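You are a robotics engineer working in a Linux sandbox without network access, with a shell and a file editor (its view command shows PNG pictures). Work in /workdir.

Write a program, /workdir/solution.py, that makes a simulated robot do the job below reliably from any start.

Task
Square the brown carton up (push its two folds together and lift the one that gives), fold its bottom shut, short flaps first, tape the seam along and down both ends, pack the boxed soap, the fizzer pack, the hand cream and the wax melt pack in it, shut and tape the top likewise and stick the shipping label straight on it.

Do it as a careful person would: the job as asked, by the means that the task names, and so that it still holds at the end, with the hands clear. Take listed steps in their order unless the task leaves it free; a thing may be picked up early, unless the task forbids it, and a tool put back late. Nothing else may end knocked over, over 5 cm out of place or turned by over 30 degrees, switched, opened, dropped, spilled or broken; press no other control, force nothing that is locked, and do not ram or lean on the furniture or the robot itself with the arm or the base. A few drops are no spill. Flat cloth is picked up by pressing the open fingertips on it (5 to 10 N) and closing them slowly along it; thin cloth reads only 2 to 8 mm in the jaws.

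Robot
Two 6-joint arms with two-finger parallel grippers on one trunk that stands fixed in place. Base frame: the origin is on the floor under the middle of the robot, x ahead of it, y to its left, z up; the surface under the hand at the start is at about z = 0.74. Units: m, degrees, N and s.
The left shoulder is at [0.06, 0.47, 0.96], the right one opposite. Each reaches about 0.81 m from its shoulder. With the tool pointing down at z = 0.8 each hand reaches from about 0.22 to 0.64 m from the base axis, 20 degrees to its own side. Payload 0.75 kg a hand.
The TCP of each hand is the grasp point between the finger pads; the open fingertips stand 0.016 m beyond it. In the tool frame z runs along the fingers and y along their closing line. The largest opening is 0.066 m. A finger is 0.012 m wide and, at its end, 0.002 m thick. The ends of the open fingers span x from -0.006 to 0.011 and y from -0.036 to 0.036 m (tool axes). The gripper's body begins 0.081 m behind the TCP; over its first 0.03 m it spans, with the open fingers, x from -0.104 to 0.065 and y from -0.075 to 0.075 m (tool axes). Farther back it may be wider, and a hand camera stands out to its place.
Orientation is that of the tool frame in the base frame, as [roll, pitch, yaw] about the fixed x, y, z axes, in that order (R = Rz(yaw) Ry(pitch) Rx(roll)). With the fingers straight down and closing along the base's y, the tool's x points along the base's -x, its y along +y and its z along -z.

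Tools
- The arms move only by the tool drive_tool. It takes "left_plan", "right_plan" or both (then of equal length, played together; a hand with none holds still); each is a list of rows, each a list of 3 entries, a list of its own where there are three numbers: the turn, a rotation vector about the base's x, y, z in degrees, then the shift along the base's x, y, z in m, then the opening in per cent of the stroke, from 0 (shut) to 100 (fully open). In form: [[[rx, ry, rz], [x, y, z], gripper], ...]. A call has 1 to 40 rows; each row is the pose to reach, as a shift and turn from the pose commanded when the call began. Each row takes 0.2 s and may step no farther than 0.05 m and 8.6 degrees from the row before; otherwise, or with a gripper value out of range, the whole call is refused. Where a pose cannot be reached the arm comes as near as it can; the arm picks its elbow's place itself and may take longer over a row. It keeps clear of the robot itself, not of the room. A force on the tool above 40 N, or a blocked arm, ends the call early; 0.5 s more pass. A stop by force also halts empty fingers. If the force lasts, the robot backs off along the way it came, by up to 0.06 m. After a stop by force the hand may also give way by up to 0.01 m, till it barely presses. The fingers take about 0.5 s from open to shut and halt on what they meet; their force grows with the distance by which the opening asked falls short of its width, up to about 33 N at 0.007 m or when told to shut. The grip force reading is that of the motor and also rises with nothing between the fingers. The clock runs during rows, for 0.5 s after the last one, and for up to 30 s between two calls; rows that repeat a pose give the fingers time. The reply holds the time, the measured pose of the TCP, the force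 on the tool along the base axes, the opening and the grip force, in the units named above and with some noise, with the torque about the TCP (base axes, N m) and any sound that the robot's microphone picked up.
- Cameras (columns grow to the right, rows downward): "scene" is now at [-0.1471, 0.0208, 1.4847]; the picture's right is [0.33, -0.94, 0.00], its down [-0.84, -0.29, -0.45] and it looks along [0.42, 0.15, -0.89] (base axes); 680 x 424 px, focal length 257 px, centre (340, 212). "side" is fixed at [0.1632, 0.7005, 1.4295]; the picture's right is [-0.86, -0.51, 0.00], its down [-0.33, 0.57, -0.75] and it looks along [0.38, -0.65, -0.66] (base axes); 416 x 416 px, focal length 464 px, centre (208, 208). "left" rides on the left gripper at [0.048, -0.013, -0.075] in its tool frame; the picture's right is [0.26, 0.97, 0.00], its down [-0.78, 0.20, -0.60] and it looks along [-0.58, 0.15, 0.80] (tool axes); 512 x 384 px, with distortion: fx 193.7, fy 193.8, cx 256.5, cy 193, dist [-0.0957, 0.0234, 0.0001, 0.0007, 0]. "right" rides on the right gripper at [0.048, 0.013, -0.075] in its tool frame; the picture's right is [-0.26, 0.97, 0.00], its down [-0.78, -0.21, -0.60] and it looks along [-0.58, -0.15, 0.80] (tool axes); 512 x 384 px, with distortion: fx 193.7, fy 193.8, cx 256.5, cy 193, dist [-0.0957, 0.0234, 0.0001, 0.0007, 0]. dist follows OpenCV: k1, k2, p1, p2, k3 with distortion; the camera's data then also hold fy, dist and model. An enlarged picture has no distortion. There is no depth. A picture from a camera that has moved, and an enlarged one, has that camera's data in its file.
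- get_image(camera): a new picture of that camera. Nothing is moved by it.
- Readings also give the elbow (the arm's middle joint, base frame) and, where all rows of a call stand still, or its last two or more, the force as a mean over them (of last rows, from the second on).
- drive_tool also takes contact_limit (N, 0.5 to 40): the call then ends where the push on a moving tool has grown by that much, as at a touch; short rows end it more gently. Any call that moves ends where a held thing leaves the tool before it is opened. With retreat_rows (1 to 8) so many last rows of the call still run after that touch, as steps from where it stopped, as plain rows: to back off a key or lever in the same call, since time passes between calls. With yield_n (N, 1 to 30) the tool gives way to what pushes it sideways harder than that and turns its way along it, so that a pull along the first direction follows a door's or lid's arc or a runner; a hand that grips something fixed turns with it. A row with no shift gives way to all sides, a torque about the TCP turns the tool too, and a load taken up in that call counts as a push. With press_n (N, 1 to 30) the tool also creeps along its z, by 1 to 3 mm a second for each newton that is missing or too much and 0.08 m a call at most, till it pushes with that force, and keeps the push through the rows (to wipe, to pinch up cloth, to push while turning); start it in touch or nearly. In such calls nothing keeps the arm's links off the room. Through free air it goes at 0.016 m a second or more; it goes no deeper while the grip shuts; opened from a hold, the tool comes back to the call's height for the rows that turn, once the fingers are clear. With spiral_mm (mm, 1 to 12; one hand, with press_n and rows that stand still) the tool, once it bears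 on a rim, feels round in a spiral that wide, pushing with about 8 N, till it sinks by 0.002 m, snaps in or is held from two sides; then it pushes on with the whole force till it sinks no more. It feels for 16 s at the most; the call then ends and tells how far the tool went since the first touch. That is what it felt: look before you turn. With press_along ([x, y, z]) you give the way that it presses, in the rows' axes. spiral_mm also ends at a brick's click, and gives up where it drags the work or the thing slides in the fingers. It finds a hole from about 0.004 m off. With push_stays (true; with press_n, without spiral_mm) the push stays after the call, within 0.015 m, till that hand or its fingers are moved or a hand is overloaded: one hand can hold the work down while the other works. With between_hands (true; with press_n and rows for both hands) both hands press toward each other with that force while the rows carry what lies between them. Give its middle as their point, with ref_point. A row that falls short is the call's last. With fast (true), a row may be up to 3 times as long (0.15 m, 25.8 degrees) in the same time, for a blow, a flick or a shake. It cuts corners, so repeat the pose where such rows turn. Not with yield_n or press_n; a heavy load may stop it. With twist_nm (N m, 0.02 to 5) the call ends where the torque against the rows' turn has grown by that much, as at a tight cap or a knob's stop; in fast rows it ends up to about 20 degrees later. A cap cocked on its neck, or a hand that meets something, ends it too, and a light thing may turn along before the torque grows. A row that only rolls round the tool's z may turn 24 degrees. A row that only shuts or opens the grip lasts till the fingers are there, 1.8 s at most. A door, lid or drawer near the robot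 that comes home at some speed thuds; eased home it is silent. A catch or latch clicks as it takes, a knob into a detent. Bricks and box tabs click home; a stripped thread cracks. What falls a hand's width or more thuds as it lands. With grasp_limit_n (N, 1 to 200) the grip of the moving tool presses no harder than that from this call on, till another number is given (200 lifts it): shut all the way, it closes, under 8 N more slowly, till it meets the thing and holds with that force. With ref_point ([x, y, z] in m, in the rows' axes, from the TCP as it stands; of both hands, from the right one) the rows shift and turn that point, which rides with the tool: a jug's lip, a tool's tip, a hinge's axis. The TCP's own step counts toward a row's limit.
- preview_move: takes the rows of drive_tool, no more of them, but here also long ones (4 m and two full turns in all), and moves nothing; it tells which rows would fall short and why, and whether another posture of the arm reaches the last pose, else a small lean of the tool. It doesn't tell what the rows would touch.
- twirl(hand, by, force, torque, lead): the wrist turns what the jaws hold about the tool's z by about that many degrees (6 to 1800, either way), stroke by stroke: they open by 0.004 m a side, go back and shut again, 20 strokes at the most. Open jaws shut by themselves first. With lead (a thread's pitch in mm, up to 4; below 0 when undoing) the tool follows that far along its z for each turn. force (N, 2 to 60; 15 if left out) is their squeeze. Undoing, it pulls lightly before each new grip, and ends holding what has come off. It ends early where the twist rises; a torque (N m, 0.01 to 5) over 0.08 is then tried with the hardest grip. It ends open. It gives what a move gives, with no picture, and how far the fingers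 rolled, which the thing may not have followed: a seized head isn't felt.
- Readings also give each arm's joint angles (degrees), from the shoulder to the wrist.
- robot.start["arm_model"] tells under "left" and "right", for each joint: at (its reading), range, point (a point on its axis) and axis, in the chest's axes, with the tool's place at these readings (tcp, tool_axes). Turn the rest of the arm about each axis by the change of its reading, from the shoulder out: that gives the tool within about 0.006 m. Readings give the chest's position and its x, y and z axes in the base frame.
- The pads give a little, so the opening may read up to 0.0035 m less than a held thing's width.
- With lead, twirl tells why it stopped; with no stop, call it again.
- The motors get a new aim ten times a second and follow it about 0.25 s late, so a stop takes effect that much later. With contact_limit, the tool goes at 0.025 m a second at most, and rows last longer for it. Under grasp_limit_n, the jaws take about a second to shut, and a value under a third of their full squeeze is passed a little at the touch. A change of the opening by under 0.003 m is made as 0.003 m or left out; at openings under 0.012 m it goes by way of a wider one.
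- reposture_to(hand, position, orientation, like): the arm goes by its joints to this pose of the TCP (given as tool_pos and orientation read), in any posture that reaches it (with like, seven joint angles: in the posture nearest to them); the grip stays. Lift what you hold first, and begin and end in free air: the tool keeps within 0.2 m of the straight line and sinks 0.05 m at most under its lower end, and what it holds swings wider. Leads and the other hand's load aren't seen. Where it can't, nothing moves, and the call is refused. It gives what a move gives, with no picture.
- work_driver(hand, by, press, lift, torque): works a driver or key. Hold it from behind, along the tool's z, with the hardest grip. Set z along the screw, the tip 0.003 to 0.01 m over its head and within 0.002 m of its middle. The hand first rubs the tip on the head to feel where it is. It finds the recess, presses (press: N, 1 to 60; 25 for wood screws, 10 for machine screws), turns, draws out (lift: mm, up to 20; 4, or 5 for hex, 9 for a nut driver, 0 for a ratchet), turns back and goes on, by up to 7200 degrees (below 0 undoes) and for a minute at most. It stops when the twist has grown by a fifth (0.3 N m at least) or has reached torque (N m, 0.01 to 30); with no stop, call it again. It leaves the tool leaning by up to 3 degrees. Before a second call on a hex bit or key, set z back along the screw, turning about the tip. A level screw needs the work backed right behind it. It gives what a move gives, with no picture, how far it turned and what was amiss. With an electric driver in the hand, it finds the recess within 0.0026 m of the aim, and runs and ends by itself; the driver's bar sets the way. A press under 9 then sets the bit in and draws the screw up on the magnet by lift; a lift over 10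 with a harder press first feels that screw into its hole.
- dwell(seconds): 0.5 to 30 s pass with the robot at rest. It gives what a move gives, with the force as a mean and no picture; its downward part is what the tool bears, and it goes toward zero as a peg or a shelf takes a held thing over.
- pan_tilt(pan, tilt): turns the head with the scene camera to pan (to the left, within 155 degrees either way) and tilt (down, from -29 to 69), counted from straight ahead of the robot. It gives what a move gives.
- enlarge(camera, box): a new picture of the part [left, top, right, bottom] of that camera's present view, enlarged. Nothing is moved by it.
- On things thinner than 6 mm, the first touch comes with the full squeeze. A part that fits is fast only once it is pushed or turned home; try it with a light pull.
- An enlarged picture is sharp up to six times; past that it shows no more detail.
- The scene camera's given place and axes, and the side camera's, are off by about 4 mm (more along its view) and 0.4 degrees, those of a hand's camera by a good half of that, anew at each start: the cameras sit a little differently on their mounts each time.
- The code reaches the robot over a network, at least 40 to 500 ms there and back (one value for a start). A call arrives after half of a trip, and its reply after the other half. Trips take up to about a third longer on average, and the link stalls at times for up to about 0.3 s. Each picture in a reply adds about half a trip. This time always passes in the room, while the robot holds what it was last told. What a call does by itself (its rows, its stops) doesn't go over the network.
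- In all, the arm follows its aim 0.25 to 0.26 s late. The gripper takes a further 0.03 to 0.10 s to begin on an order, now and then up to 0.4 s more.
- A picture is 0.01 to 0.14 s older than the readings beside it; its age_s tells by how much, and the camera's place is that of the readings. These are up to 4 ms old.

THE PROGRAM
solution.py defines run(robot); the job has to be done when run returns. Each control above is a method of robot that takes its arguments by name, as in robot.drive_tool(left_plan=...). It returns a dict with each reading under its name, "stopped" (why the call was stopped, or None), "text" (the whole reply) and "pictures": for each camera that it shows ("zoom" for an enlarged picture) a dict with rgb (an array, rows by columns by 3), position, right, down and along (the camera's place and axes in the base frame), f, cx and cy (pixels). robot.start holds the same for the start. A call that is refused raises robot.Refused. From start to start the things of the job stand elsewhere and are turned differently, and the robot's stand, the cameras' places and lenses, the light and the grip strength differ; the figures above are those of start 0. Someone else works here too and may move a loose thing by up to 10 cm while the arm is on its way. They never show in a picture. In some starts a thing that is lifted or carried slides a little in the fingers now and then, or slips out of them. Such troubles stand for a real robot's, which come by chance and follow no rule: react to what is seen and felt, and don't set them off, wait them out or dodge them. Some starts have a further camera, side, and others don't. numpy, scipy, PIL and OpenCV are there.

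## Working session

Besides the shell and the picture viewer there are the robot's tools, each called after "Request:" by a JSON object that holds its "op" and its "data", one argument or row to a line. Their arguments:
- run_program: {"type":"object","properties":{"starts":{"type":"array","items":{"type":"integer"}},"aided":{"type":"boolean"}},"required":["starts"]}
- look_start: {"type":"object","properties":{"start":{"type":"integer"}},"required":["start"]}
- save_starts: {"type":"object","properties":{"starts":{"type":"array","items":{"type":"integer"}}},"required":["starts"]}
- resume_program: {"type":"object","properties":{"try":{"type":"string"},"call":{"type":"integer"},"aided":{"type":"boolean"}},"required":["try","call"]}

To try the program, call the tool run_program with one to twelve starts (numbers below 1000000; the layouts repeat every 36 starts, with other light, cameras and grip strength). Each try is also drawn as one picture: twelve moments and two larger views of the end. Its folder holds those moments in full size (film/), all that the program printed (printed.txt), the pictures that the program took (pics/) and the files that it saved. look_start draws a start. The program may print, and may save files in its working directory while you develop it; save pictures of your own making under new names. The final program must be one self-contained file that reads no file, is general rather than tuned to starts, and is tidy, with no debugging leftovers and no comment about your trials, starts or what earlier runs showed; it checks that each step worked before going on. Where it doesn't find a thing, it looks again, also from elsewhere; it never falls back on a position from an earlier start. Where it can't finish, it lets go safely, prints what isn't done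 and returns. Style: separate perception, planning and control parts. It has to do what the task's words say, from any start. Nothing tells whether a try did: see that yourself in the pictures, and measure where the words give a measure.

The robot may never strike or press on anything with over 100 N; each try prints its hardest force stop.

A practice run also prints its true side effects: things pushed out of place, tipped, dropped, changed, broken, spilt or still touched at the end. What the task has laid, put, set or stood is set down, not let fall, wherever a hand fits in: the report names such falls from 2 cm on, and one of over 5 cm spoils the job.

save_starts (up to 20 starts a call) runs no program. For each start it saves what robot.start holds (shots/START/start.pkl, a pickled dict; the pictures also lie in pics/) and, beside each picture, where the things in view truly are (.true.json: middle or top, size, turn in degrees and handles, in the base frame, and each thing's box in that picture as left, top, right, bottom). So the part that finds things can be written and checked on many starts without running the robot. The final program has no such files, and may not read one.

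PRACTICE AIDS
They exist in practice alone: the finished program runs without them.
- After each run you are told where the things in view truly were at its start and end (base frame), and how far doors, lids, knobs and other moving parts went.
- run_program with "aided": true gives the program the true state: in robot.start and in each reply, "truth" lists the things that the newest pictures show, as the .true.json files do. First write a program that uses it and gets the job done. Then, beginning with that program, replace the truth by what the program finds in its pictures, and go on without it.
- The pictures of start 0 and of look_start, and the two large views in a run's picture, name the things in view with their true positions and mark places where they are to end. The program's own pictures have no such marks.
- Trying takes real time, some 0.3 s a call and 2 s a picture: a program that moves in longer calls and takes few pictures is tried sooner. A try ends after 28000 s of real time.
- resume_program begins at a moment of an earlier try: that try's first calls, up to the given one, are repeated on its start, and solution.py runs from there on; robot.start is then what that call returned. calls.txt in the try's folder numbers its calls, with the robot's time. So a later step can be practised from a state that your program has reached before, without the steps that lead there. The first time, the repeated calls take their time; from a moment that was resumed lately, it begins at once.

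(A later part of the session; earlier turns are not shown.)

```bash
cd /workdir && cat src/job.py
```

```text
from worker import *

# ======================================================================
# The job, step by step
# ======================================================================

SHORT_WALLS, LONG_WALLS = (0, 1), (2, 3)
GUN_WEIGHT, GUN_MASS_CENTRE = 5.2, np.array([-0.017, -0.014, -0.003])


class Job(Worker):

    def __init__(self, robot):
        super().__init__(robot)
        self.gun_home = None

    @property
    def carton(self):
        return self.things["carton"]

    def steps(self):
        return [("look round", self.look_round),
                ("square the carton up", self.square_up),
                ("stand it bottom up", lambda: self.stand_up(shut=False)),
                ("fold the short bottom flaps", lambda: self.fold_short_flaps(145, 12)),
                ("fold the long bottom flaps", self.fold_long_flaps),
                ("tape the bottom", self.tape_seam),
                ("lay the carton down", self.lay_down),
                ("stand it upright", lambda: self.stand_up(shut=True)),
                ("spread the top flaps", self.spread_flaps),
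                ("pack the four things", self.pack_all),
                ("fold the short top flaps", lambda: self.fold_short_flaps(140, 30)),
                ("fold the long top flaps", self.fold_long_flaps),
                ("tape the top", self.tape_seam),
                ("put the tape gun back", self.return_gun),
                ("stick the label on", self.stick_label)]

    def look_round(self):
        self.calibrate()
        self.seek("carton", find_flat_carton, (0.35, 0.05, TABLE), 0.7)
        self.seek("gun", find_gun, (0.62, -0.08, TABLE), 0.6)
        self.seek("label", find_label, (0.38, -0.25, FEEDER_TOP), 0.45)
        for name in PACKS:
            self.seek(name, lambda sights, others: find_pack(name, sights, others, [TABLE + BOARD]), (0.53, 0.28, TABLE), 0.75)
        self.bench = Bench(self.things, find_bench_edge(self.look((0.28, 0.07, TABLE), 0.6)))

    # ---- squaring up

    def square_up(self):
        self.slide_carton()
        floors = self.feel_table()
        self.open_carton(floors)
        self.overfold(floors)

    def slide_carton(self):
        """Slide the flat carton to where both hands have room at its folds."""
        goal = checked(plan_opening(self.bench), "square the carton up")
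        for _ in range(3):
            if gap(self.carton, goal) < 0.01:
                break
            flat = self.approach("carton", lambda carton: sliding(carton, 0.04))
            self.move_both([sliding(flat, 0.012)] + [sliding(pose, 0, push) for pose, push in dragged(flat, goal, 4)], step=0.01, hold=2)
            self.move_both([sliding(goal, 0.003), sliding(goal, 0.04)], step=0.012)
            self.inspect_carton(goal)

    def feel_table(self):
        """Set the fingertips beside the folds; tells how much higher than TABLE each hand finds the table."""
        flat = self.approach("carton", lambda carton: beside_folds(carton, 0.012, dict.fromkeys(HANDS, 0.03)))
        self.move_both([beside_folds(flat, 0.01, dict.fromkeys(HANDS, 0.007))], step=0.01)
        self.arms.settle(*HANDS)
        heights = dict.fromkeys(HANDS, -0.002)
        self.move_both([beside_folds(flat, 0.01, heights, -3 * Z)], step=0.003, hold=2)
        floors = {hand: heights[hand] - self.lag(hand)[2] for hand in HANDS}
        self.move_both([beside_folds(flat, 0.01, {"left": floors["left"] + 0.0014, "right": floors["right"] + 0.008})], step=0.003)
        self.arms.settle(*HANDS, tolerance=0.0005)
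        return floors

    def open_carton(self, floors):
        """Push the folds together and lift the right one."""
        flat = self.carton
        for stage in ([(2, 2, 0)], [(2, 12, 0)], [(10, 12, 0.003)], [(10, 16, 0.003)], [(10, 20, 0.003)], [(10, 24, 0.003)],
                      [(20, 22, 0.005)], [(30, 16, 0.005)], [(45, 12, 0.005)], [(60, 9, 0.005), (70, 8, 0.005), (80, 8, 0.005)]):
            self.move_both([opening(flat, floors, *row) for row in stage], step=0.005, hold=2)
            if norm(self.lag("right")) > 0.025:
                raise Failure("the fold did not give")
        middle = lower_crease(flat, 1) - (LENGTH + WIDTH * cosd(80)) / 2 * flat.axes[:, 0]
        if self.inspect_carton(lying_carton(middle, flat.yaw, 80), flat, shears=np.arange(2, 100, 3)).shear < 65:
            raise Failure("the carton has not opened")

    def overfold(self, floors):
        """Bend the creases past square, so that the carton stays open."""
        tube = tube_from(self.carton)
        left = tube.axes[:, 0]
        self.move_both([{"left": left_stop(tube, floors["left"] + 0.0014, push=-4 * left),
                         "right": right_fold(tube, 80, CARD, push=4 * left - 3 * Z)}], step=0.008, hold=2)
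        self.move("right", [overfolding(tube, 82)], step=0.004)
        self.things["carton"] = tube
        self.withdraw("left", 0.015 * left + 0.02 * Z)
        self.park("left")
        self.move("right", [overfolding(tube, angle) for angle in range(84, 136, 3)], step=0.006, hold=10)
        self.move("right", [right_fold(tube, angle, CARD + up) for angle, up in ((130, 0), (120, 0.001), (110, 0.002), (100, 0.004))], step=0.006)
        self.withdraw("right", 0.03 * Z - 0.015 * left)
        if not 70 < self.inspect_carton(tube.changed(shear=85), shears=np.arange(20, 125, 3)).shear < 110:
            raise Failure("the carton does not stay open")

    # ---- turning over

    def stand_up(self, shut):
        """Roll the lying carton onto its far end, by the flap on top of the near one."""
        self.park("left")
        self.review()
        standing = checked(plan_standing(self.bench, shut), "stand the carton up")
        lying = self.approach("carton", lambda carton: {"right": raised(rolling(carton, standing, 0, -0.006, 0.045, 100), 0.06 * Z)})
        self.move("right", [rolling(lying, standing, 0, -0.006, 0.045, 100)])
        self.arms.settle("right")
        self.move("right", [rolling(lying, standing, 0, -0.006, 0, 100)], step=0.01)
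        self.move("right", [rolling(lying, standing, 0, -0.006)], hold=4)
        self.robot.say("pinch", self.arms.width("right"))
        self.move("right", [rolling(lying, standing, angle, min(0.018, angle / 800)) for angle in range(5, 91, 5)])
        self.move("right", [rolling(lying, standing, 90, 0.003)], step=0.004)
        self.robot.say("pinch", self.arms.width("right"))
        self.move("right", [rolling(lying, standing, 90, 0.003, 0, 50)], hold=3)
        self.move("right", [rolling(lying, standing, 90, 0, 0.06, 50)])
        if self.inspect_carton(standing, lying, shears=np.arange(72, 109, 3)).axes[2, 2] < 0.9:
            raise Failure("the carton still lies on its side")

    def lay_down(self):
        """Take the carton between the hands and tip it onto its side."""
        self.review()
        lying = checked(plan_lying(self.bench), "lay the carton down")
        self.track("carton")
        standing = self.carton
        self.go_both({hand: raised(waypoint, 0.03 * Z) for hand, waypoint in squeezing(standing, 0.03).items()}, WRIST_BEND)
        self.move_both([squeezing(standing, 0.015)], step=0.01)
        self.arms.settle(*HANDS)
        self.move_both([squeezing(standing), squeezing(standing, 0, 9)], step=0.005, hold=2)

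        def carry(carried, angle, clear=0.015):
            return squeezing(tipped(standing, lying, carried, angle, clear), 0, 9)

        self.move_both([carry(0, 0)], step=0.004, hold=0)
        self.move_both([carry(part, 0) for part in np.linspace(0.1, 1, 10)] + [carry(1, angle) for angle in range(5, 91, 5)])
        self.move_both([carry(1, 90, 0)], step=0.004)
        down = tipped(standing, lying, 1, 90, 0)
        self.move_both([squeezing(down), squeezing(down, 0.02)], step=0.006)
        self.move_both([{hand: raised(waypoint, 0.08 * Z) for hand, waypoint in squeezing(down, 0.025).items()}])
        if self.inspect_carton(lying, standing).axes[2, 2] > 0.5:
            raise Failure("the carton still stands")

    # ---- flaps

    def fold_short_flaps(self, most, seconds):
        """Bend the short flaps in past level and hold them there, till they stay down."""
        for _ in range(3):
            carton = self.approach("carton", lambda carton: short_flaps(carton, 0, 0, 0.04, 0.11))
            begin = int(max(0, carton.flaps[1, :2].min() - 10))
            self.move_both([short_flaps(carton, angle, off=0.015) for angle in (*range(0, begin, 20), begin)])
            self.arms.settle(*HANDS)
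            self.move_both([short_flaps(carton, angle, np.interp(angle, [0, 40], [1, 4])) for angle in (*range(begin, most, 5), most)], step=0.006, hold=2)
            self.wait(seconds)
            self.move_both([short_flaps(carton, angle) for angle in range(most - 5, 74, -10)]
                           + [short_flaps(carton, 75, off=0.06), short_flaps(carton, 20, 0, 0.06, 0.12)], step=0.01)
            flaps = self.inspect_carton(carton.changed(90).folded(85, carton.flaps[1, 2]), walls=SHORT_WALLS, angles=np.arange(0, 130, 3)).flaps
            if flaps[1, :2].min() >= 79:
                return
            most, seconds = most + 4, 30
        raise Failure("the short flaps do not stay down")

    def fold_long_flaps(self):
        begin = int(min(0, self.carton.flaps[1, 2:].min()))
        carton = self.approach("carton", lambda carton: long_flaps(carton, 0, 0, 0.03 - begin * 0.0016, 0.13))
        self.move_both([long_flaps(carton, begin, 0, 0.02, 0.11), long_flaps(carton, begin, off=0.015)])
        self.arms.settle(*HANDS)
        for angles in (range(begin, 41, 5), range(45, 91, 5)):
            self.move_both([long_flaps(carton, angle, np.interp(angle - begin, [0, 30], [1, 3]) + np.interp(angle, [-30, 30], [0, 3]))
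                            for angle in angles], step=0.005)
            self.robot.say("lag", [self.lag(h) for h in HANDS])
            if max(norm(self.lag(hand)) for hand in HANDS) > 0.022:
                raise Failure("the long flaps jam on the short ones")
        self.wait(10)
        self.move_both([long_flaps(carton, angle) for angle in range(85, 29, -10)] + [long_flaps(carton, 30, 0, 0.04, 0.1)], step=0.008)
        if self.inspect_carton(carton.folded(90, 48), walls=LONG_WALLS, angles=np.arange(-70, 92, 3)).flaps[1, 2:].min() < 35:
            raise Failure("the long flaps spring back too far")

    def spread_flaps(self):
        """Bend the long top flaps outward, out of the way of the packing hand."""
        carton = self.approach("carton", lambda carton: spreading(carton, 0, 0, 0.012, 0.12))
        self.move_both([spreading(carton, 0, off=0.012)])
        self.arms.settle(*HANDS)
        self.move_both([spreading(carton, angle, np.interp(angle, [0, 30], [1, 5])) for angle in range(0, 106, 5)], step=0.005)
        self.wait(3)
        self.move_both([spreading(carton, angle) for angle in range(95, 29, -10)] + [spreading(carton, 30, 0, 0.02, 0.12)], step=0.008)
        self.things["carton"] = carton.folded(0, -58)
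        self.park("right")
        if self.inspect_carton(self.carton, walls=LONG_WALLS, angles=np.arange(-100, 40, 3)).flaps[1, 2:].max() > -35:
            raise Failure("the long flaps are still in the way")

    # ---- taping

    def tape_seam(self):
        self.park("right")
        place, tilt = self.take_gun()
        self.run_tape()
        self.put_gun(place, tilt)
        self.check_tape()

    def take_gun(self):
        """Take the gun by its handle, dragging it within reach first; tells where it lay and the hand's tilt."""
        self.review()
        self.track("gun")
        self.gun_home = self.gun_home or self.things["gun"]
        for _ in range(5):
            option, room = plan_gun(gun_options(self.bench, may_drag=False), self.carton)
            if room < 0.004:
                self.park("left")
                self.drag("right", "gun", checked(plan_gun(gun_options(self.bench), self.carton), "take the tape gun")[0], 12)
                self.park("right")
                continue
            tool, tilt, _ = option
            self.go("left", raised(gun_grasp(tool, tilt), 0.05 * Z))
            self.arms.settle("left")
            if self.track("gun", "left") < 0.012:
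                break
        else:
            raise Failure("the tape gun cannot be brought within reach")
        tool = self.things["gun"]
        grasp = gun_grasp(tool, tilt)
        self.move("left", [grasp], step=0.006, hold=2)
        self.move("left", [gun_grasp(tool, tilt, 0)], hold=4, grasp_limit_n=200)
        self.robot.say("gun width", self.arms.width("left"), "tilt", tilt)
        self.feel_gun()
        del self.things["gun"]
        self.hold_gun(usual_hold())
        self.move("left", [raised(grasp, 0.03 * Z, 0)], step=0.005)
        self.move("left", [raised(grasp, 0.16 * Z - 0.04 * tool.axes[:, 0], 0)], step=0.01, hold=3)
        self.check_gun()
        return tool, tilt

    def hold_gun(self, held):
        self.held["left"] = "gun", held
        self.arms.load["left"], self.arms.point["left"] = (GUN_WEIGHT, held.at(GUN_MASS_CENTRE)), held.at(ROLLER)

    def feel_gun(self):
        if not 0.015 < self.arms.width("left") < 0.03:
            raise Failure("the tape gun's handle is not between the fingers")

    def check_gun(self):
        self.feel_gun()
        self.check_hold("left", [self.glance("left"), self.look(self.carried("left").place, 0.35)])
        self.hold_gun(self.held["left"][1])
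        t = in_hand(Thing([], np.zeros(3), np.eye(3)), self.held["left"][1].place, self.held["left"][1].axes)
        self.robot.say("tcp in gun", t.place * 1000, "swivel", np.degrees(np.arctan2(t.axes[0, 2], -t.axes[2, 2])))

    def put_gun(self, tool, tilt):
        grasp = gun_grasp(tool, tilt, 0)
        self.go("left", raised(grasp, 0.16 * Z - 0.04 * tool.axes[:, 0]))
        self.move("left", [raised(grasp, 0.02 * Z)], step=0.008)
        self.move("left", [(*grasp[:3], -4 * Z)], step=0.004, hold=2)
        self.held["left"], self.things["gun"] = None, tool
        self.arms.load["left"], self.arms.point["left"] = (0.0, np.zeros(3)), np.zeros(3)
        self.move("left", [gun_grasp(tool, tilt, 70)], hold=3)
        self.withdraw("left", 0.06 * Z)

    def run_tape(self):
        """Hold the flaps down with the right hand and run the gun up the near wall, along the seam and down the far wall."""
        carton = self.carton

        def stroke(*rows, step=0.003, swing=2):
            self.move("left", [taping(carton, self.held["left"][1], *row) for row in rows], step=step, swing=swing, hold=2)
            self.feel_gun()
            r = (self.carried("left").at(ROLLER) - seam_middle(carton)) @ carton.axes
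            self.robot.say("roller", (r * 1000).round(), "F", self.arms.force("left"))

        def hold(*rows, step):
            self.move("right", [holding_shut(carton, *row) for row in rows], step=step, hold=2)

        self.go("left", taping(carton, self.held["left"][1], 0, 0.08, 85, aside=0.2))
        carton = self.approach("carton", lambda carton: {"right": holding_shut(carton, 0.07, 0.075)})
        hold((0.07, 0.036, 2), (0.07, 0.002, 8), step=0.004)
        hold(*[(0.07, 0.002, 8, twist) for twist in range(5, 46, 5)], (0.07, 0.002, 16, 45), step=0.03)
        carton = self.inspect_carton(carton.folded(90, 90))
        stroke((-0.08, 0.075, 90, (0, 0), 0, 0.16), (-0.145, 0.055, 90, (0, 0), 0, 0.05), (-0.145, 0.025, 90), (-0.145, -0.05, 90), step=0.015, swing=4)
        self.arms.settle("left")
        self.check_gun()
        wall = HALF_LENGTH + ROLLER_RADIUS
        stroke((-wall, -0.057, 90), (-wall, -0.057, 90, (9, 0)), (-wall, -0.002, 90, (9, 1)))
        stroke((-wall, 0.011, 90, (9, 1)), (-0.112, 0.015, 90, (5, -2)), (-0.1, 0.015, 90, (3, -9)), (-0.065, 0.015, 90, (2, -11)))
        hold((0.07, 0.004, 0, 45), (0.07, 0.024, 0, 45), (0.07, 0.054, 0, 45, -0.12), (-0.03, 0.084, 0, 30, -0.17), step=0.01)
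        stroke((0, 0.015, 65, (2, -10)), (0.08, 0.015, 40, (2, -9)))
        hold((-0.06, 0.034), step=0.03)
        hold((-0.06, 0.002, 16), step=0.005)
        stroke((0.1, 0.015, 27, (2, -8), -1), (0.12, 0.015, 27, (1, -5), -1), (0.14, 0.011, 28, (0, -1)))
        stroke((0.14, -0.005, 30), (wall, -0.005, 33, (-7, -1), 1))
        stroke((wall, -0.052, 33, (-8, -2), 1))
        stroke((wall, -0.052, 45, (-7, -1), 1), (wall, -0.052, 58, (-6, 0), 1))
        stroke((0.16, -0.047, 58, (0, 0), 1), (0.2, 0.055, 58, (0, 0), 1), step=0.006)
        self.withdraw("right", 0.05 * Z)
        self.park("right")

    def check_tape(self):
        carton = self.carton
        far_wall = carton.at(np.array([HALF_LENGTH, 0, 0.03]))
        sights = [self.look_from("left", far_wall, carton.axes[:, 0]), self.look(carton.place, 0.4)]
        carton = self.things["carton"] = find_carton(sights[1:], self.round_about("carton"), [carton]) or carton
        cover = tape_cover(sights, carton, [])
        self.robot.say("tape", cover)
        if (cover < 0.6).any():
            raise Failure("the tape does not cover the seam and both ends")

    def return_gun(self):
        self.park("left")
        for _ in range(3):
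            self.track("gun")
            if gap(self.things["gun"], self.gun_home) < 0.03:
                return
            self.drag("right", "gun", self.gun_home, 12)
        raise Failure("the tape gun is not back in its place")

    # ---- packing

    def pack_all(self):
        self.park("right")
        self.review()
        for name in sorted(set(PACKS) - self.packed, key=lambda name: norm(self.things[name].place - shoulder("left"))):
            self.take_pack(name)
            self.place_pack(name)

    def take_pack(self, name):
        def plan(item):
            return plan_pack_grasp(item, self.bench.solids(name, "board"))

        if plan(self.things[name])[1] < 0.001:
            goal = checked(plan_pack_drag(self.things[name], self.bench.solids(name, "board")), f"pull the {name} nearer")
            self.drag("left", name, goal, 4)
        item = self.approach(name, lambda item: {"left": raised(checked(plan(item), f"take the {name}")[0], 0.04 * Z)}, "left")
        grasp, held = checked(plan(item), f"take the {name}")
        self.move("left", [raised(grasp, 0.025 * Z), grasp], step=0.008)
        self.move("left", [raised(grasp, 0 * Z, 0)], hold=6, grasp_limit_n=12)
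        self.robot.say("pack width", self.arms.width("left"))
        self.feel_pack(name, held)
        del self.things[name]
        self.held["left"] = name, held
        self.move("left", [raised(grasp, 0.05 * Z, 0)], step=0.012)

    def feel_pack(self, name, held):
        if abs(self.arms.width("left") - 2 * np.abs(held.axes[1]) @ held.parts[0].half) > 0.007:
            raise Failure(f"the {name} is not between the fingers")

    def place_pack(self, name):
        def plan():
            return checked(plan_pack_place(name, self.held["left"][1], self.carton, self.bench.solids()), f"put the {name} in")

        self.go("left", plan()[0][0])
        self.arms.settle("left")
        self.feel_pack(name, self.held["left"][1])
        self.robot.say("hold off", self.check_hold("left", [self.glance("left")]))
        self.track("carton")
        way, item = plan()
        self.move("left", way[:-1], step=0.015)
        self.move("left", way[-1:], step=0.005, hold=2)
        self.robot.say("lag", self.lag("left"))
        self.move("left", [raised(way[-1], 0 * Z, (self.arms.width("left") + 0.013) / STROKE * 100)], hold=3)
        self.held["left"], self.things[name] = None, item
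        self.move("left", way[-2::-1], step=0.015)
        sights = [self.glance("left"), self.look(self.carton.place, 0.4)]
        self.things[name] = best_fit([search(sights, item, 0.03, 30, self.round_about(name))], 0.4)
        if self.things[name] is None:
            self.things[name] = item
            raise Failure(f"the {name} is not seen in the carton")
        self.robot.say("packed off", (self.things[name].place - item.place) @ self.carton.axes * 1000)
        self.packed.add(name)

    # ---- the label

    def stick_label(self):
        self.park("left")
        self.track("carton")
        sheet = self.approach("label", lambda sheet: {"right": label_pinch(sheet, 70, 40, 0.045)}, "right")
        pinch = label_pinch(sheet, 70)
        self.move("right", [pinch], step=0.005)
        self.arms.settle("right")
        self.move("right", [label_pinch(sheet, 70, 0)], hold=4, grasp_limit_n=200)
        self.robot.say("label width", self.arms.width("right"))
        self.move("right", [raised(pinch, 0.02 * Z - 0.005 * sheet.axes[:, 0], 0)], step=0.003)
        self.move("right", [raised(pinch, 0.08 * Z - 0.01 * sheet.axes[:, 0], 0)], step=0.004)
        del self.things["label"]
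        goal = label_goal(self.carton)
        pinch = label_pinch(goal, 70, 0)
        self.move("right", [raised(label_pinch(sheet, 70, 0), 0.16 * Z), raised(pinch, 0.12 * Z), raised(pinch, 0.05 * Z + 0.003 * goal.axes[:, 0])], step=0.012)
        self.arms.settle("right")
        self.look(goal.place + 0.04 * Z, 0.25), self.glance("right")
        self.move("right", [raised(pinch, 0.025 * Z + 0.003 * goal.axes[:, 0]), raised(pinch, 0.009 * Z)], step=0.003)
        self.go("left", label_pressing(goal, 0.038, 0.06))
        self.arms.settle("left")

        def press(*places):
            self.move("left", [label_pressing(goal, along, *row) for along in places
                               for row in ((0.015,), (0.003,), (0, 8), (0, 8), (0.003,), (0.015,))][:-2], step=0.005, hold=2)

        press(0.042, 0.015)
        self.move("right", [raised(pinch, 0.013 * Z, 20)], hold=3)
        self.move("right", [raised(label_pinch(goal, 70, 20, 0.05), 0.013 * Z)], step=0.003)
        self.move("right", [raised(label_pinch(goal, 70, 20, 0.12), 0.06 * Z)])
        self.withdraw("left", 0.015 * Z)
        press(-0.005, -0.038)
        self.withdraw("left", 0.05 * Z)
        self.park(*HANDS)
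        self.things["label"] = goal
        self.robot.say("label off", self.track("label"))
```

```bash
cd /workdir && cat src/worker.py src/routes.py
```

```text
from finding import *
from planning import *

# ======================================================================
# Control: looking, moving about and moving things
# ======================================================================

SURVEY_POSTURES = np.array([[13.0, 11, 112, 76, 47, -120], [10, 18, 106, 63, 56, -133], [4, -6, 115, 42, 63, -139],
                            [67, 48, 54, -86, 79, -131], [75, 53, 56, -93, 87, -12], [64, 37, 57, -61, 62, 132],
                            [10, -38, 140, 41, 49, 38], [-7, 23, 107, 81, 87, 49]])
SURVEY_PATCHES = np.array([[0.8, 0.0, 0.88], [0.58, 0.3, 0.76], [0.4, -0.24, 0.79], [0.35, 0.05, 0.74],
                           [0.6, -0.02, 0.76], [0.6, 0.6, 0.79]])
OTHER = {"left": "right", "right": "left"}


def gap(first, second):
    """How far two poses of a thing are apart, counting a degree as 2 mm."""
    return norm(first.place - second.place) + 0.002 * norm(rotvec(first.axes @ second.axes.T))


def checked(plan, what, least=-0.008):
    """The option of a plan (option, margin), if there is room for it."""
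    option, room = plan
    if option is None or room < least:
        raise Failure(f"there is no room to {what}")
    return option


class Worker:
    """The robot with what it knows of the bench."""

    def __init__(self, robot):
        self.robot = robot
        self.arms = Arms(robot)
        self.cameras = Cameras(robot, self.arms)
        self.bench, self.things, self.cast, self.packed = None, {}, {}, set()
        self.held = dict.fromkeys(HANDS)  # name, and the thing in tool axes

    # ---- looking

    def arm(self, hand):
        blocks = arm_blocks(hand, self.arms.joints(hand), self.arms.width(hand))
        return blocks + (self.carried(hand).blocks() if self.held[hand] else [])

    def carried(self, hand):
        (p, R), thing = self.arms.pose(hand), self.held[hand][1]
        return thing.moved(p + R @ thing.place, R @ thing.axes)

    def sight(self, view):
        screens = [block for hand in HANDS if hand != view.camera
                   for block in arm_blocks(hand, self.arms.joints(hand), self.arms.width(hand))]
        return Sight(view, self.cast[view.camera], screens + [ROBOT_PLATE])

    def look(self, point, width):
        return self.sight(self.cameras.close_up(np.asarray(point, float), width))

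    def glance(self, hand):
        return self.sight(self.cameras.take(hand))

    def look_from(self, hand, point, facing):
        """Take a hand to where its camera sees a point, from the side of a direction if it can."""
        self.go(hand, checked(plan_view(hand, point, facing, self.obstacles(hand)), "look from nearby", 0.005), hold=2)
        return self.glance(hand)

    def round_about(self, *left_out):
        return all_blocks(thing for name, thing in self.things.items() if name not in left_out + ("unknown",))

    def calibrate(self):
        """Look at the bench from all round, and learn from that where the hands and cameras truly are."""
        self.arms.reply = self.robot.pan_tilt(pan=5, tilt=50)
        self.arms.travel(left=[PARK], right=[PARK])
        self.cameras.take("scene")
        views = [self.cameras.close_up(point, 0.45) for point in SURVEY_PATCHES]
        for hand in HANDS:
            for posture in SURVEY_POSTURES:
                self.arms.travel(**{hand: [posture]}, hold=2)
                views.append(self.cameras.take(hand))
            self.arms.travel(**{hand: [PARK]})
        support = calibrate(self.cameras, views)
        for hand in HANDS:
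            self.arms.adopt(hand, sagging=True)
        for camera in self.cameras.error:
            own = [view.camera == camera for view in views]
            if support[own].sum() < 20:
                raise Failure(f"the {camera} camera saw too little to be calibrated")
            self.cast[camera] = bench_hue(list(itertools.compress(views, own)))

    def seek(self, name, finder, point, width):
        """Find a thing round a point; failing that in a wider view with the arms away, then from the hands."""
        def with_arms_away():
            self.park(*HANDS)
            return self.look(point, 2 * width)

        def from_hand(hand):
            return self.look_from(hand, np.asarray(point, float), unit(on_table(shoulder(hand)) - on_table(point)))

        near = "left" if point[1] > 0 else "right"
        for looking in (lambda: self.look(point, width), with_arms_away, lambda: from_hand(near), lambda: from_hand(OTHER[near])):
            thing = finder([looking()], self.round_about(name))
            if thing is not None:
                self.things[name] = thing
                return thing
        raise Failure(f"the {name} is not to be seen")

    def track(self, name, *hands):
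        """Bring a resting thing's pose up to date, also through the cameras of hands; tells how far it was off."""
        thing, others = self.things[name], self.round_about(name)
        sights = [self.look(thing.place, 0.62 if name in ("carton", "gun") else 0.3)] + [self.glance(hand) for hand in hands]
        if name == "carton":
            found = find_carton(sights, others, [thing])
        else:
            found = best_fit([search(sights, thing, 0.012, 8, others)], THING_SEEN + 0.1)
        self.things[name] = found or self.find_again(name)
        return gap(thing, self.things[name])

    def inspect_carton(self, *guesses, shears=(), walls=(), angles=()):
        """Find the carton in one of the guessed states, and measure its shear and the upper flaps of some walls."""
        def finder(sights, others):
            carton = find_carton(sights, others, guesses)
            if carton is not None:
                carton = fit_shear(sights, carton, others, shears) if len(shears) else carton
                carton = refine(sights, fit_flaps(sights, carton, others, walls, angles), others)[0]
            return carton

        return self.seek("carton", finder, guesses[0].place, 0.62)

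    def review(self):
        """Make sure that the loose things still lie where they were."""
        sights = [self.look((0.56, 0.1, TABLE), 1.0)]
        for name in [name for name in ("gun", *PACKS) if name in self.things and name not in self.packed]:
            match = Match(sights, self.things[name], self.round_about(name))
            if match.patches and match.colour_support()[0] < 0.6:
                self.track(name)

    def find_again(self, name):
        last = self.things[name]
        if name == "carton":
            return self.inspect_carton(last)
        if name in PACKS:
            floors = (TABLE, TABLE + BOARD)
            return self.seek(name, lambda sights, others: find_pack(name, sights, others, floors, PACK_ATTITUDES), last.place, 0.5)
        return self.seek(name, {"gun": find_gun, "label": find_label}[name], last.place, 0.6)

    def check_hold(self, hand, sights):
        """Fit the pose of what a hand holds, which may have slid between the pads; tells how far it was off."""
        name, before = self.held[hand]
        p, R = self.arms.pose(hand)
        found = best_fit([search(sights, self.carried(hand), 0.02, 25, self.round_about(), R[:, [2, 0, 1]])], 0.4)
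        if found is None:
            raise Failure(f"the {name} is not seen in the {hand} hand")
        self.held[hand] = name, in_hand(found, p, R)
        return gap(before, self.held[hand][1])

    # ---- moving

    def obstacles(self, hand):
        return (self.bench.solids() if self.bench else [ROBOT_PLATE]) + self.arm(OTHER[hand])

    def ensure(self, done):
        if not done:
            raise Failure("a move ended early: " + (self.arms.reply["stopped"] or "out of reach"))

    def go(self, hand, goal, bend=1, hold=1):
        """Take a hand through free air to a waypoint or a posture."""
        opening = self.arms.grip[hand]
        if not isinstance(goal, np.ndarray):
            goal, opening = posture_for(hand, goal, bend), opening if goal[2] is None else goal[2]
        if np.abs(goal - self.arms.aim[hand]).max() > 0.5 or opening != self.arms.grip[hand]:
            load = skin_of(self.held[hand][1].blocks(), 0.025) if self.held[hand] else None
            way, _ = plan_transit(hand, self.arms.aim[hand], goal, opening, self.obstacles(hand), load)
            self.ensure(self.arms.travel(**{hand: way[:-1] + [(*forward(hand, goal), opening)]}, hold=hold, bend=np.sign(goal[4])))

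    def go_both(self, row, bends=None):
        for hand in HANDS:
            self.go(hand, row[hand], bends[hand] if bends else 1)

    def park(self, *hands):
        for hand in hands:
            self.go(hand, PARK)

    def move(self, hand, waypoints, **options):
        self.ensure(self.arms.move(**{hand: waypoints}, **options))

    def move_both(self, rows, **options):
        self.ensure(self.arms.move(**route_of(rows), **options))

    def withdraw(self, hand, shift):
        """End any push, then shift a hand."""
        p, R = self.arms.aimed(hand)
        self.move(hand, [(p, R, None, 0 * Z), (p + shift, R)], step=0.015)

    def lag(self, hand):
        return self.arms.aimed(hand)[0] - self.arms.pose(hand)[0]

    def wait(self, seconds):
        self.arms.reply = self.robot.dwell(seconds=seconds)

    def approach(self, name, hovering, *cameras):
        """Take hands to the row hovering(thing) beside a thing, again if the thing has been moved meanwhile."""
        for _ in range(4):
            row = hovering(self.things[name])
            for hand in row:
                self.go(hand, row[hand])
            self.arms.settle(*row)
            if self.track(name, *cameras) < 0.012:
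                return self.things[name]
        raise Failure(f"the {name} does not stay in its place")

    def drag(self, hand, name, goal, force):
        """Press on top of a thing and drag it over the table to a pose."""
        def tilt_for(thing):
            tilt = drag_tilt(hand, thing, goal)
            if tilt is None:
                raise Failure(f"the {name} is out of reach")
            return tilt

        start = self.approach(name, lambda thing: {hand: dragging(hand, thing, tilt_for(thing), 0.04)}, hand)
        tilt = tilt_for(start)
        self.move(hand, [dragging(hand, start, tilt, 0.008)]
                  + [dragging(hand, pose, tilt, 0, push) for pose, push in dragged(start, goal, force)], step=0.008, hold=2)
        self.move(hand, [dragging(hand, goal, tilt), dragging(hand, goal, tilt, 0.05)], step=0.01)
        self.things[name] = search([self.look(goal.place, 0.6), self.glance(hand)], goal, 0.06, 30, self.round_about(name))[0]
from things import *

# ======================================================================
# Planning: the poses of the hands for each kind of work
#
# A waypoint is (position, axes, opening in per cent, push in N); a route is {hand: [waypoints]}.
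# ======================================================================

TIP = np.array([0.0025, 0.0, 0.016])  # the end of the shut fingers, in tool axes
TIP_CORNER = np.array([0.011, 0.0, 0.016])
STROKE = 0.066
HALF_LENGTH, HALF_WIDTH = LENGTH / 2 + CARD, WIDTH / 2 + CARD


def tilted(direction, tilt):
    """Fingers that lean from straight down toward a direction and close across it; the camera is behind."""
    return frame_zx(direction * sind(tilt) - Z * cosd(tilt), -direction * cosd(tilt) - Z * sind(tilt))


def edgewise(direction, tilt, camera_side=-X):
    """Fingers that lean toward a direction and close along it."""
    across = np.cross(direction, Z)
    return frame_zx(direction * sind(tilt) - Z * cosd(tilt), across * np.sign(across @ camera_side))


def touch(point, axes, opening=0, push=0 * Z, tip=TIP):
    return point - axes @ tip, axes, opening, push


def raised(waypoint, shift, opening=None):
    return waypoint[0] + shift, waypoint[1], waypoint[2] if opening is None else opening, 0 * Z


def route_of(rows):
    """The route through rows {hand: waypoint}."""
    return {hand: [row[hand] for row in rows] for hand in rows[0]}


def between(first, second, part):
    """A thing part of its way from one pose on the table to another."""
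    return first.shifted(part * (second.place - first.place), part * wrap(second.yaw - first.yaw))


def dragged(start, goal, force):
    """Poses and pushes with which a thing is pressed on and dragged from one pose to another."""
    way = goal.place - start.place
    push = force * (0.7 * way / max(norm(way), 0.02) - Z)
    return [(start, -force * Z)] + [(between(start, goal, part), push) for part in np.linspace(0.2, 1, 5)]


def on_table(point):
    return np.array([point[0], point[1], TABLE])


# ---- squaring the carton up

def sliding(flat, height=0.0, push=0 * Z):
    """Both hands on top of the flat carton."""
    middle, right = on_table(flat.place) + height * Z, -flat.axes[:, 0]
    return {"left": touch(middle - 0.135 * right + 0.008 * Z, tilted(right, 10), 0, push),
            "right": touch(middle + 0.135 * right + 0.01 * Z, tilted(-right, 25), 0, push)}


def lower_crease(carton, side):
    """The point of the table under the middle of the left (1) or right (-1) end of a lying carton's lower wall."""
    return on_table(carton.place) + (side * LENGTH / 2 + WIDTH / 2 * cosd(carton.shear)) * carton.axes[:, 0]


def left_stop(carton, height, off=0.0, push=0 * Z):
    """The left hand as a stop for the left fold."""
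    left = carton.axes[:, 0]
    point = lower_crease(carton, 1) + off * left + height * Z
    return touch(point, edgewise(-left, 32), 0, push, np.array([0.0015, -0.002, 0.016]))


def right_fold(carton, angle, height, off=0.0, push=0 * Z):
    """The right hand with its leading finger in the right fold, when the wall under that stands at an angle."""
    left = carton.axes[:, 0]
    point = lower_crease(carton, -1) + (WIDTH + off) * (sind(angle) * Z - cosd(angle) * left) + height * Z
    axes = edgewise(left, np.interp(angle, [20, 80, 135], [12, 22, 36]))
    return touch(point, axes, 100, push, np.array([0.0015, -STROKE / 2, 0.016]))


def beside_folds(flat, off, heights, push=0 * Z):
    return {"left": left_stop(flat, heights["left"], off, push), "right": right_fold(flat, 0, heights["right"], off, push)}


def opening(flat, floors, angle, force, lift):
    """The folds pushed together; floors is how much higher than TABLE each hand has felt the table."""
    left = flat.axes[:, 0]
    diagonal = unit(WIDTH * sind(angle) * Z - (LENGTH + WIDTH * cosd(angle)) * left)
    return {"left": left_stop(flat, floors["left"] + 0.0014, push=force * (diagonal @ left) * left),
            "right": right_fold(flat, angle, floors["right"] + 0.0028 + lift, push=-force * diagonal)}


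def overfolding(tube, angle):
    """The right hand bending the opened carton past square, while it holds it down."""
    down, along = np.interp(angle, [80, 100, 115, 135], [13, 13, 9, 6]), np.interp(angle, [80, 100, 120, 135], [3, 2, 0, -1])
    return right_fold(tube, angle, CARD, push=along * tube.axes[:, 0] - down * Z)


# ---- turning the carton over

def rolled(lying, standing, angle, clear=0.0):
    """The carton on its way from lying to standing, as its near end is raised by an angle."""
    axes = rot_z(np.interp(angle, [35, 85], [lying.yaw, standing.yaw]) - 90) @ rot_y(angle) @ np.column_stack([Y, Z, X])
    place = lying.place + (standing.place - lying.place) * np.clip((angle - 20) / 70, 0, 1) + 0.015 * sind(2 * angle) * X
    place[2] = TABLE + clear + (standing.place[2] - TABLE) * sind(angle) + HALF_WIDTH * cosd(angle)
    return lying.moved(place, axes)


def rolling(lying, standing, angle, clear=0.0, back=0.0, opening=0):
    """The right hand pinching the flap on top of the carton's near end."""
    carton = rolled(lying, standing, angle, clear)
    hinge = carton.at(np.array([0, HALF_WIDTH - CARD / 2, -LONG_HINGE]))
    left = carton.axes[:, 0]
    inward = turn(left, max(0, 12 - angle)) @ carton.axes[:, 2]
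    fingers = cosd(25) * inward + sind(25) * left
    return hinge - 0.0635 * inward - back * fingers, frame_zx(fingers, -left), opening, 0 * Z


def tipped(standing, lying, carried, angle, clear):
    """The carton carried part of its way to where it is to lie, and tipped away from the robot by an angle."""
    carton = between(standing, lying, carried)
    height = TABLE + clear + (LONG_HINGE + FLAP) * cosd(angle) + HALF_WIDTH * sind(angle)
    return carton.moved(np.r_[carton.place[:2], height], turn(carton.axes[:, 0], angle) @ carton.axes)


def squeezing(carton, off=0.0, force=0.0):
    """Both hands square on the short walls of a carton that stands or is being tipped."""
    row, up = {}, carton.axes[:, 2]
    tilt = np.interp(up[2], [0.7, 1], [0, 8])
    for hand in HANDS:
        inward = -SIDE[hand] * carton.axes[:, 0]
        point = carton.at(np.array([0, 0.04, 0.032])) - (HALF_LENGTH + off) * inward
        row[hand] = touch(point, frame_zx(inward * cosd(tilt) - up * sind(tilt), -up), 70, force * inward)
    return row


# ---- flaps

def on_flap(hinge, onward, angle, radius, off, force, axes):
    """A fingertip on the back of a flap that has been turned from upright toward a direction."""
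    along, back = sind(angle) * onward + cosd(angle) * Z, sind(angle) * Z - cosd(angle) * onward
    return touch(hinge + radius * along + (0.003 + off) * back, axes, 0, -force * back)


def short_flaps(carton, angle, force=0.0, off=0.0, radius=None):
    left, away, row = carton.axes[:, 0], -carton.axes[:, 1], {}
    tilt = np.interp(angle, [0, 90, 120, 140, 155], [27, 22, 18, 9, 1])
    for hand in HANDS:
        inward = -SIDE[hand] * left
        axes = turn(left, -np.interp(angle, [0, 90], [5, 12])) @ edgewise(inward, tilt, -away)
        hinge = carton.place + SHORT_HINGE * Z + 0.022 * away - (HALF_LENGTH - CARD / 2) * inward
        row[hand] = on_flap(hinge, inward, angle, radius or np.interp(angle, [40, 110], [0.055, 0.042]), off, force, axes)
    return row


def long_flaps(carton, angle, force=0.0, off=0.0, radius=0.055):
    left, away, row = carton.axes[:, 0], -carton.axes[:, 1], {}
    for hand in HANDS:
        inward = SIDE[hand] * away
        axes = turn(np.cross(inward, Z), np.interp(angle, [-70, 0, 90], [56, 25, 8])) @ tilted(-SIDE[hand] * left, 35)
        hinge = carton.place + LONG_HINGE * Z - (HALF_WIDTH - CARD / 2) * inward
        row[hand] = on_flap(hinge, inward, angle, radius, off, force, axes @ rot_z(180 * (hand == "left")))
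    return row


def spreading(carton, angle, force=0.0, off=0.0, radius=0.055):
    """Both hands bending the long flaps outward."""
    left, away, row = carton.axes[:, 0], -carton.axes[:, 1], {}
    for hand in HANDS:
        outward = -SIDE[hand] * away
        axes = turn(np.cross(outward, Z), 5) @ tilted(-SIDE[hand] * left, np.interp(angle, [0, 60], [48, 30]))
        hinge = carton.place + LONG_HINGE * Z + (HALF_WIDTH - CARD / 2) * outward
        row[hand] = on_flap(hinge, outward, angle, radius, off, force, axes)
    return row


# ---- the tape gun

def dragging(hand, thing, tilt, height=0.0, push=0 * Z):
    """Fingertips on top of a thing, to drag it: the right hand's on the gun's roll, the left hand's on a pack."""
    outward = unit(on_table(thing.place) - on_table(shoulder(hand)))
    top = max(block.skin(1)[:, 2].max() for block in thing.blocks())
    point = np.r_[thing.place[:2], top + height]
    return touch(point, tilted(outward, tilt), 100 if hand == "right" else 30, push, TIP_CORNER)


def gun_grasp(tool, tilt, opening=75):
    return tool.at(np.array([-0.085, HANDLE_Y, -0.002])), tool.axes @ tilted(X, tilt) @ rot_z(180), opening, 0 * Z


def seam_middle(carton):
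    return carton.place + (LONG_HINGE + CARD / 2) * Z


def taping(carton, held, along, up, pitch, push=(0, 0), play=0, aside=0.0):
    """The left hand with the gun, whose pose in the hand is held; its roller is placed from the seam's middle.

    push is along the seam and upward; play is the side to which the load turns the gun in the fingers.
    """
    onward, left = carton.axes[:, 0], carton.axes[:, 1]
    nose = -cosd(pitch) * onward - sind(pitch) * Z
    axes = np.column_stack([nose, np.cross(left, nose), left]) @ held.axes.T
    roller = seam_middle(carton) + along * onward + up * Z + aside * left
    return roller - axes @ held.at(ROLLER), turn(left, 5.5 * play) @ axes, 0, push[0] * onward + push[1] * Z


def holding_shut(carton, along, up, force=0.0, twist=0.0, aside=0.0):
    """The right hand's open fingers on both long flaps."""
    point = seam_middle(carton) + along * carton.axes[:, 0] + up * Z + aside * carton.axes[:, 1]
    return touch(point, rot_z(twist) @ tilted(carton.axes[:, 0], 35), 100, -force * Z, TIP_CORNER)


# ---- the packs and the label

def pack_grasp(item, across, sense, tilt, lean=0.0, twist=0.0):
    """The left hand's fingers round the top of a pack, closing along its axis number across."""
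    size = 2 * item.parts[0].half
    along = sense * unit(np.cross(item.axes[:, across], Z))
    axes = rot_z(twist) @ turn(along, lean) @ tilted(along, tilt)
    top = item.place + (np.abs(item.axes[2]) @ size / 2 + 0.001) * Z
    return top - 0.005 * along, axes, min(100, (size[across] + 0.016) / STROKE * 100), 0 * Z


LABEL_PINCH = np.array([-0.047, -0.03, 0.0])


def label_pinch(sheet, heading_off, opening=40, back=0.0):
    """The right hand's fingers above and below the label's near right corner."""
    axes = sheet.axes @ frame_zx(rot_z(heading_off) @ rot_y(7) @ X, -X)
    return sheet.at(LABEL_PINCH) - back * axes[:, 2], axes, opening, 0 * Z


def label_goal(carton):
    return label(seam_middle(carton) - 0.039 * carton.axes[:, 1], carton.axes)


def label_pressing(sheet, along, up=0.0, force=0.0, aside=0.0):
    axes = tilted(-unit(sheet.axes[:, 0] + sheet.axes[:, 1]), 25)
    return touch(sheet.at(np.array([along, aside, up])), axes, 0, -force * Z, TIP_CORNER)
```

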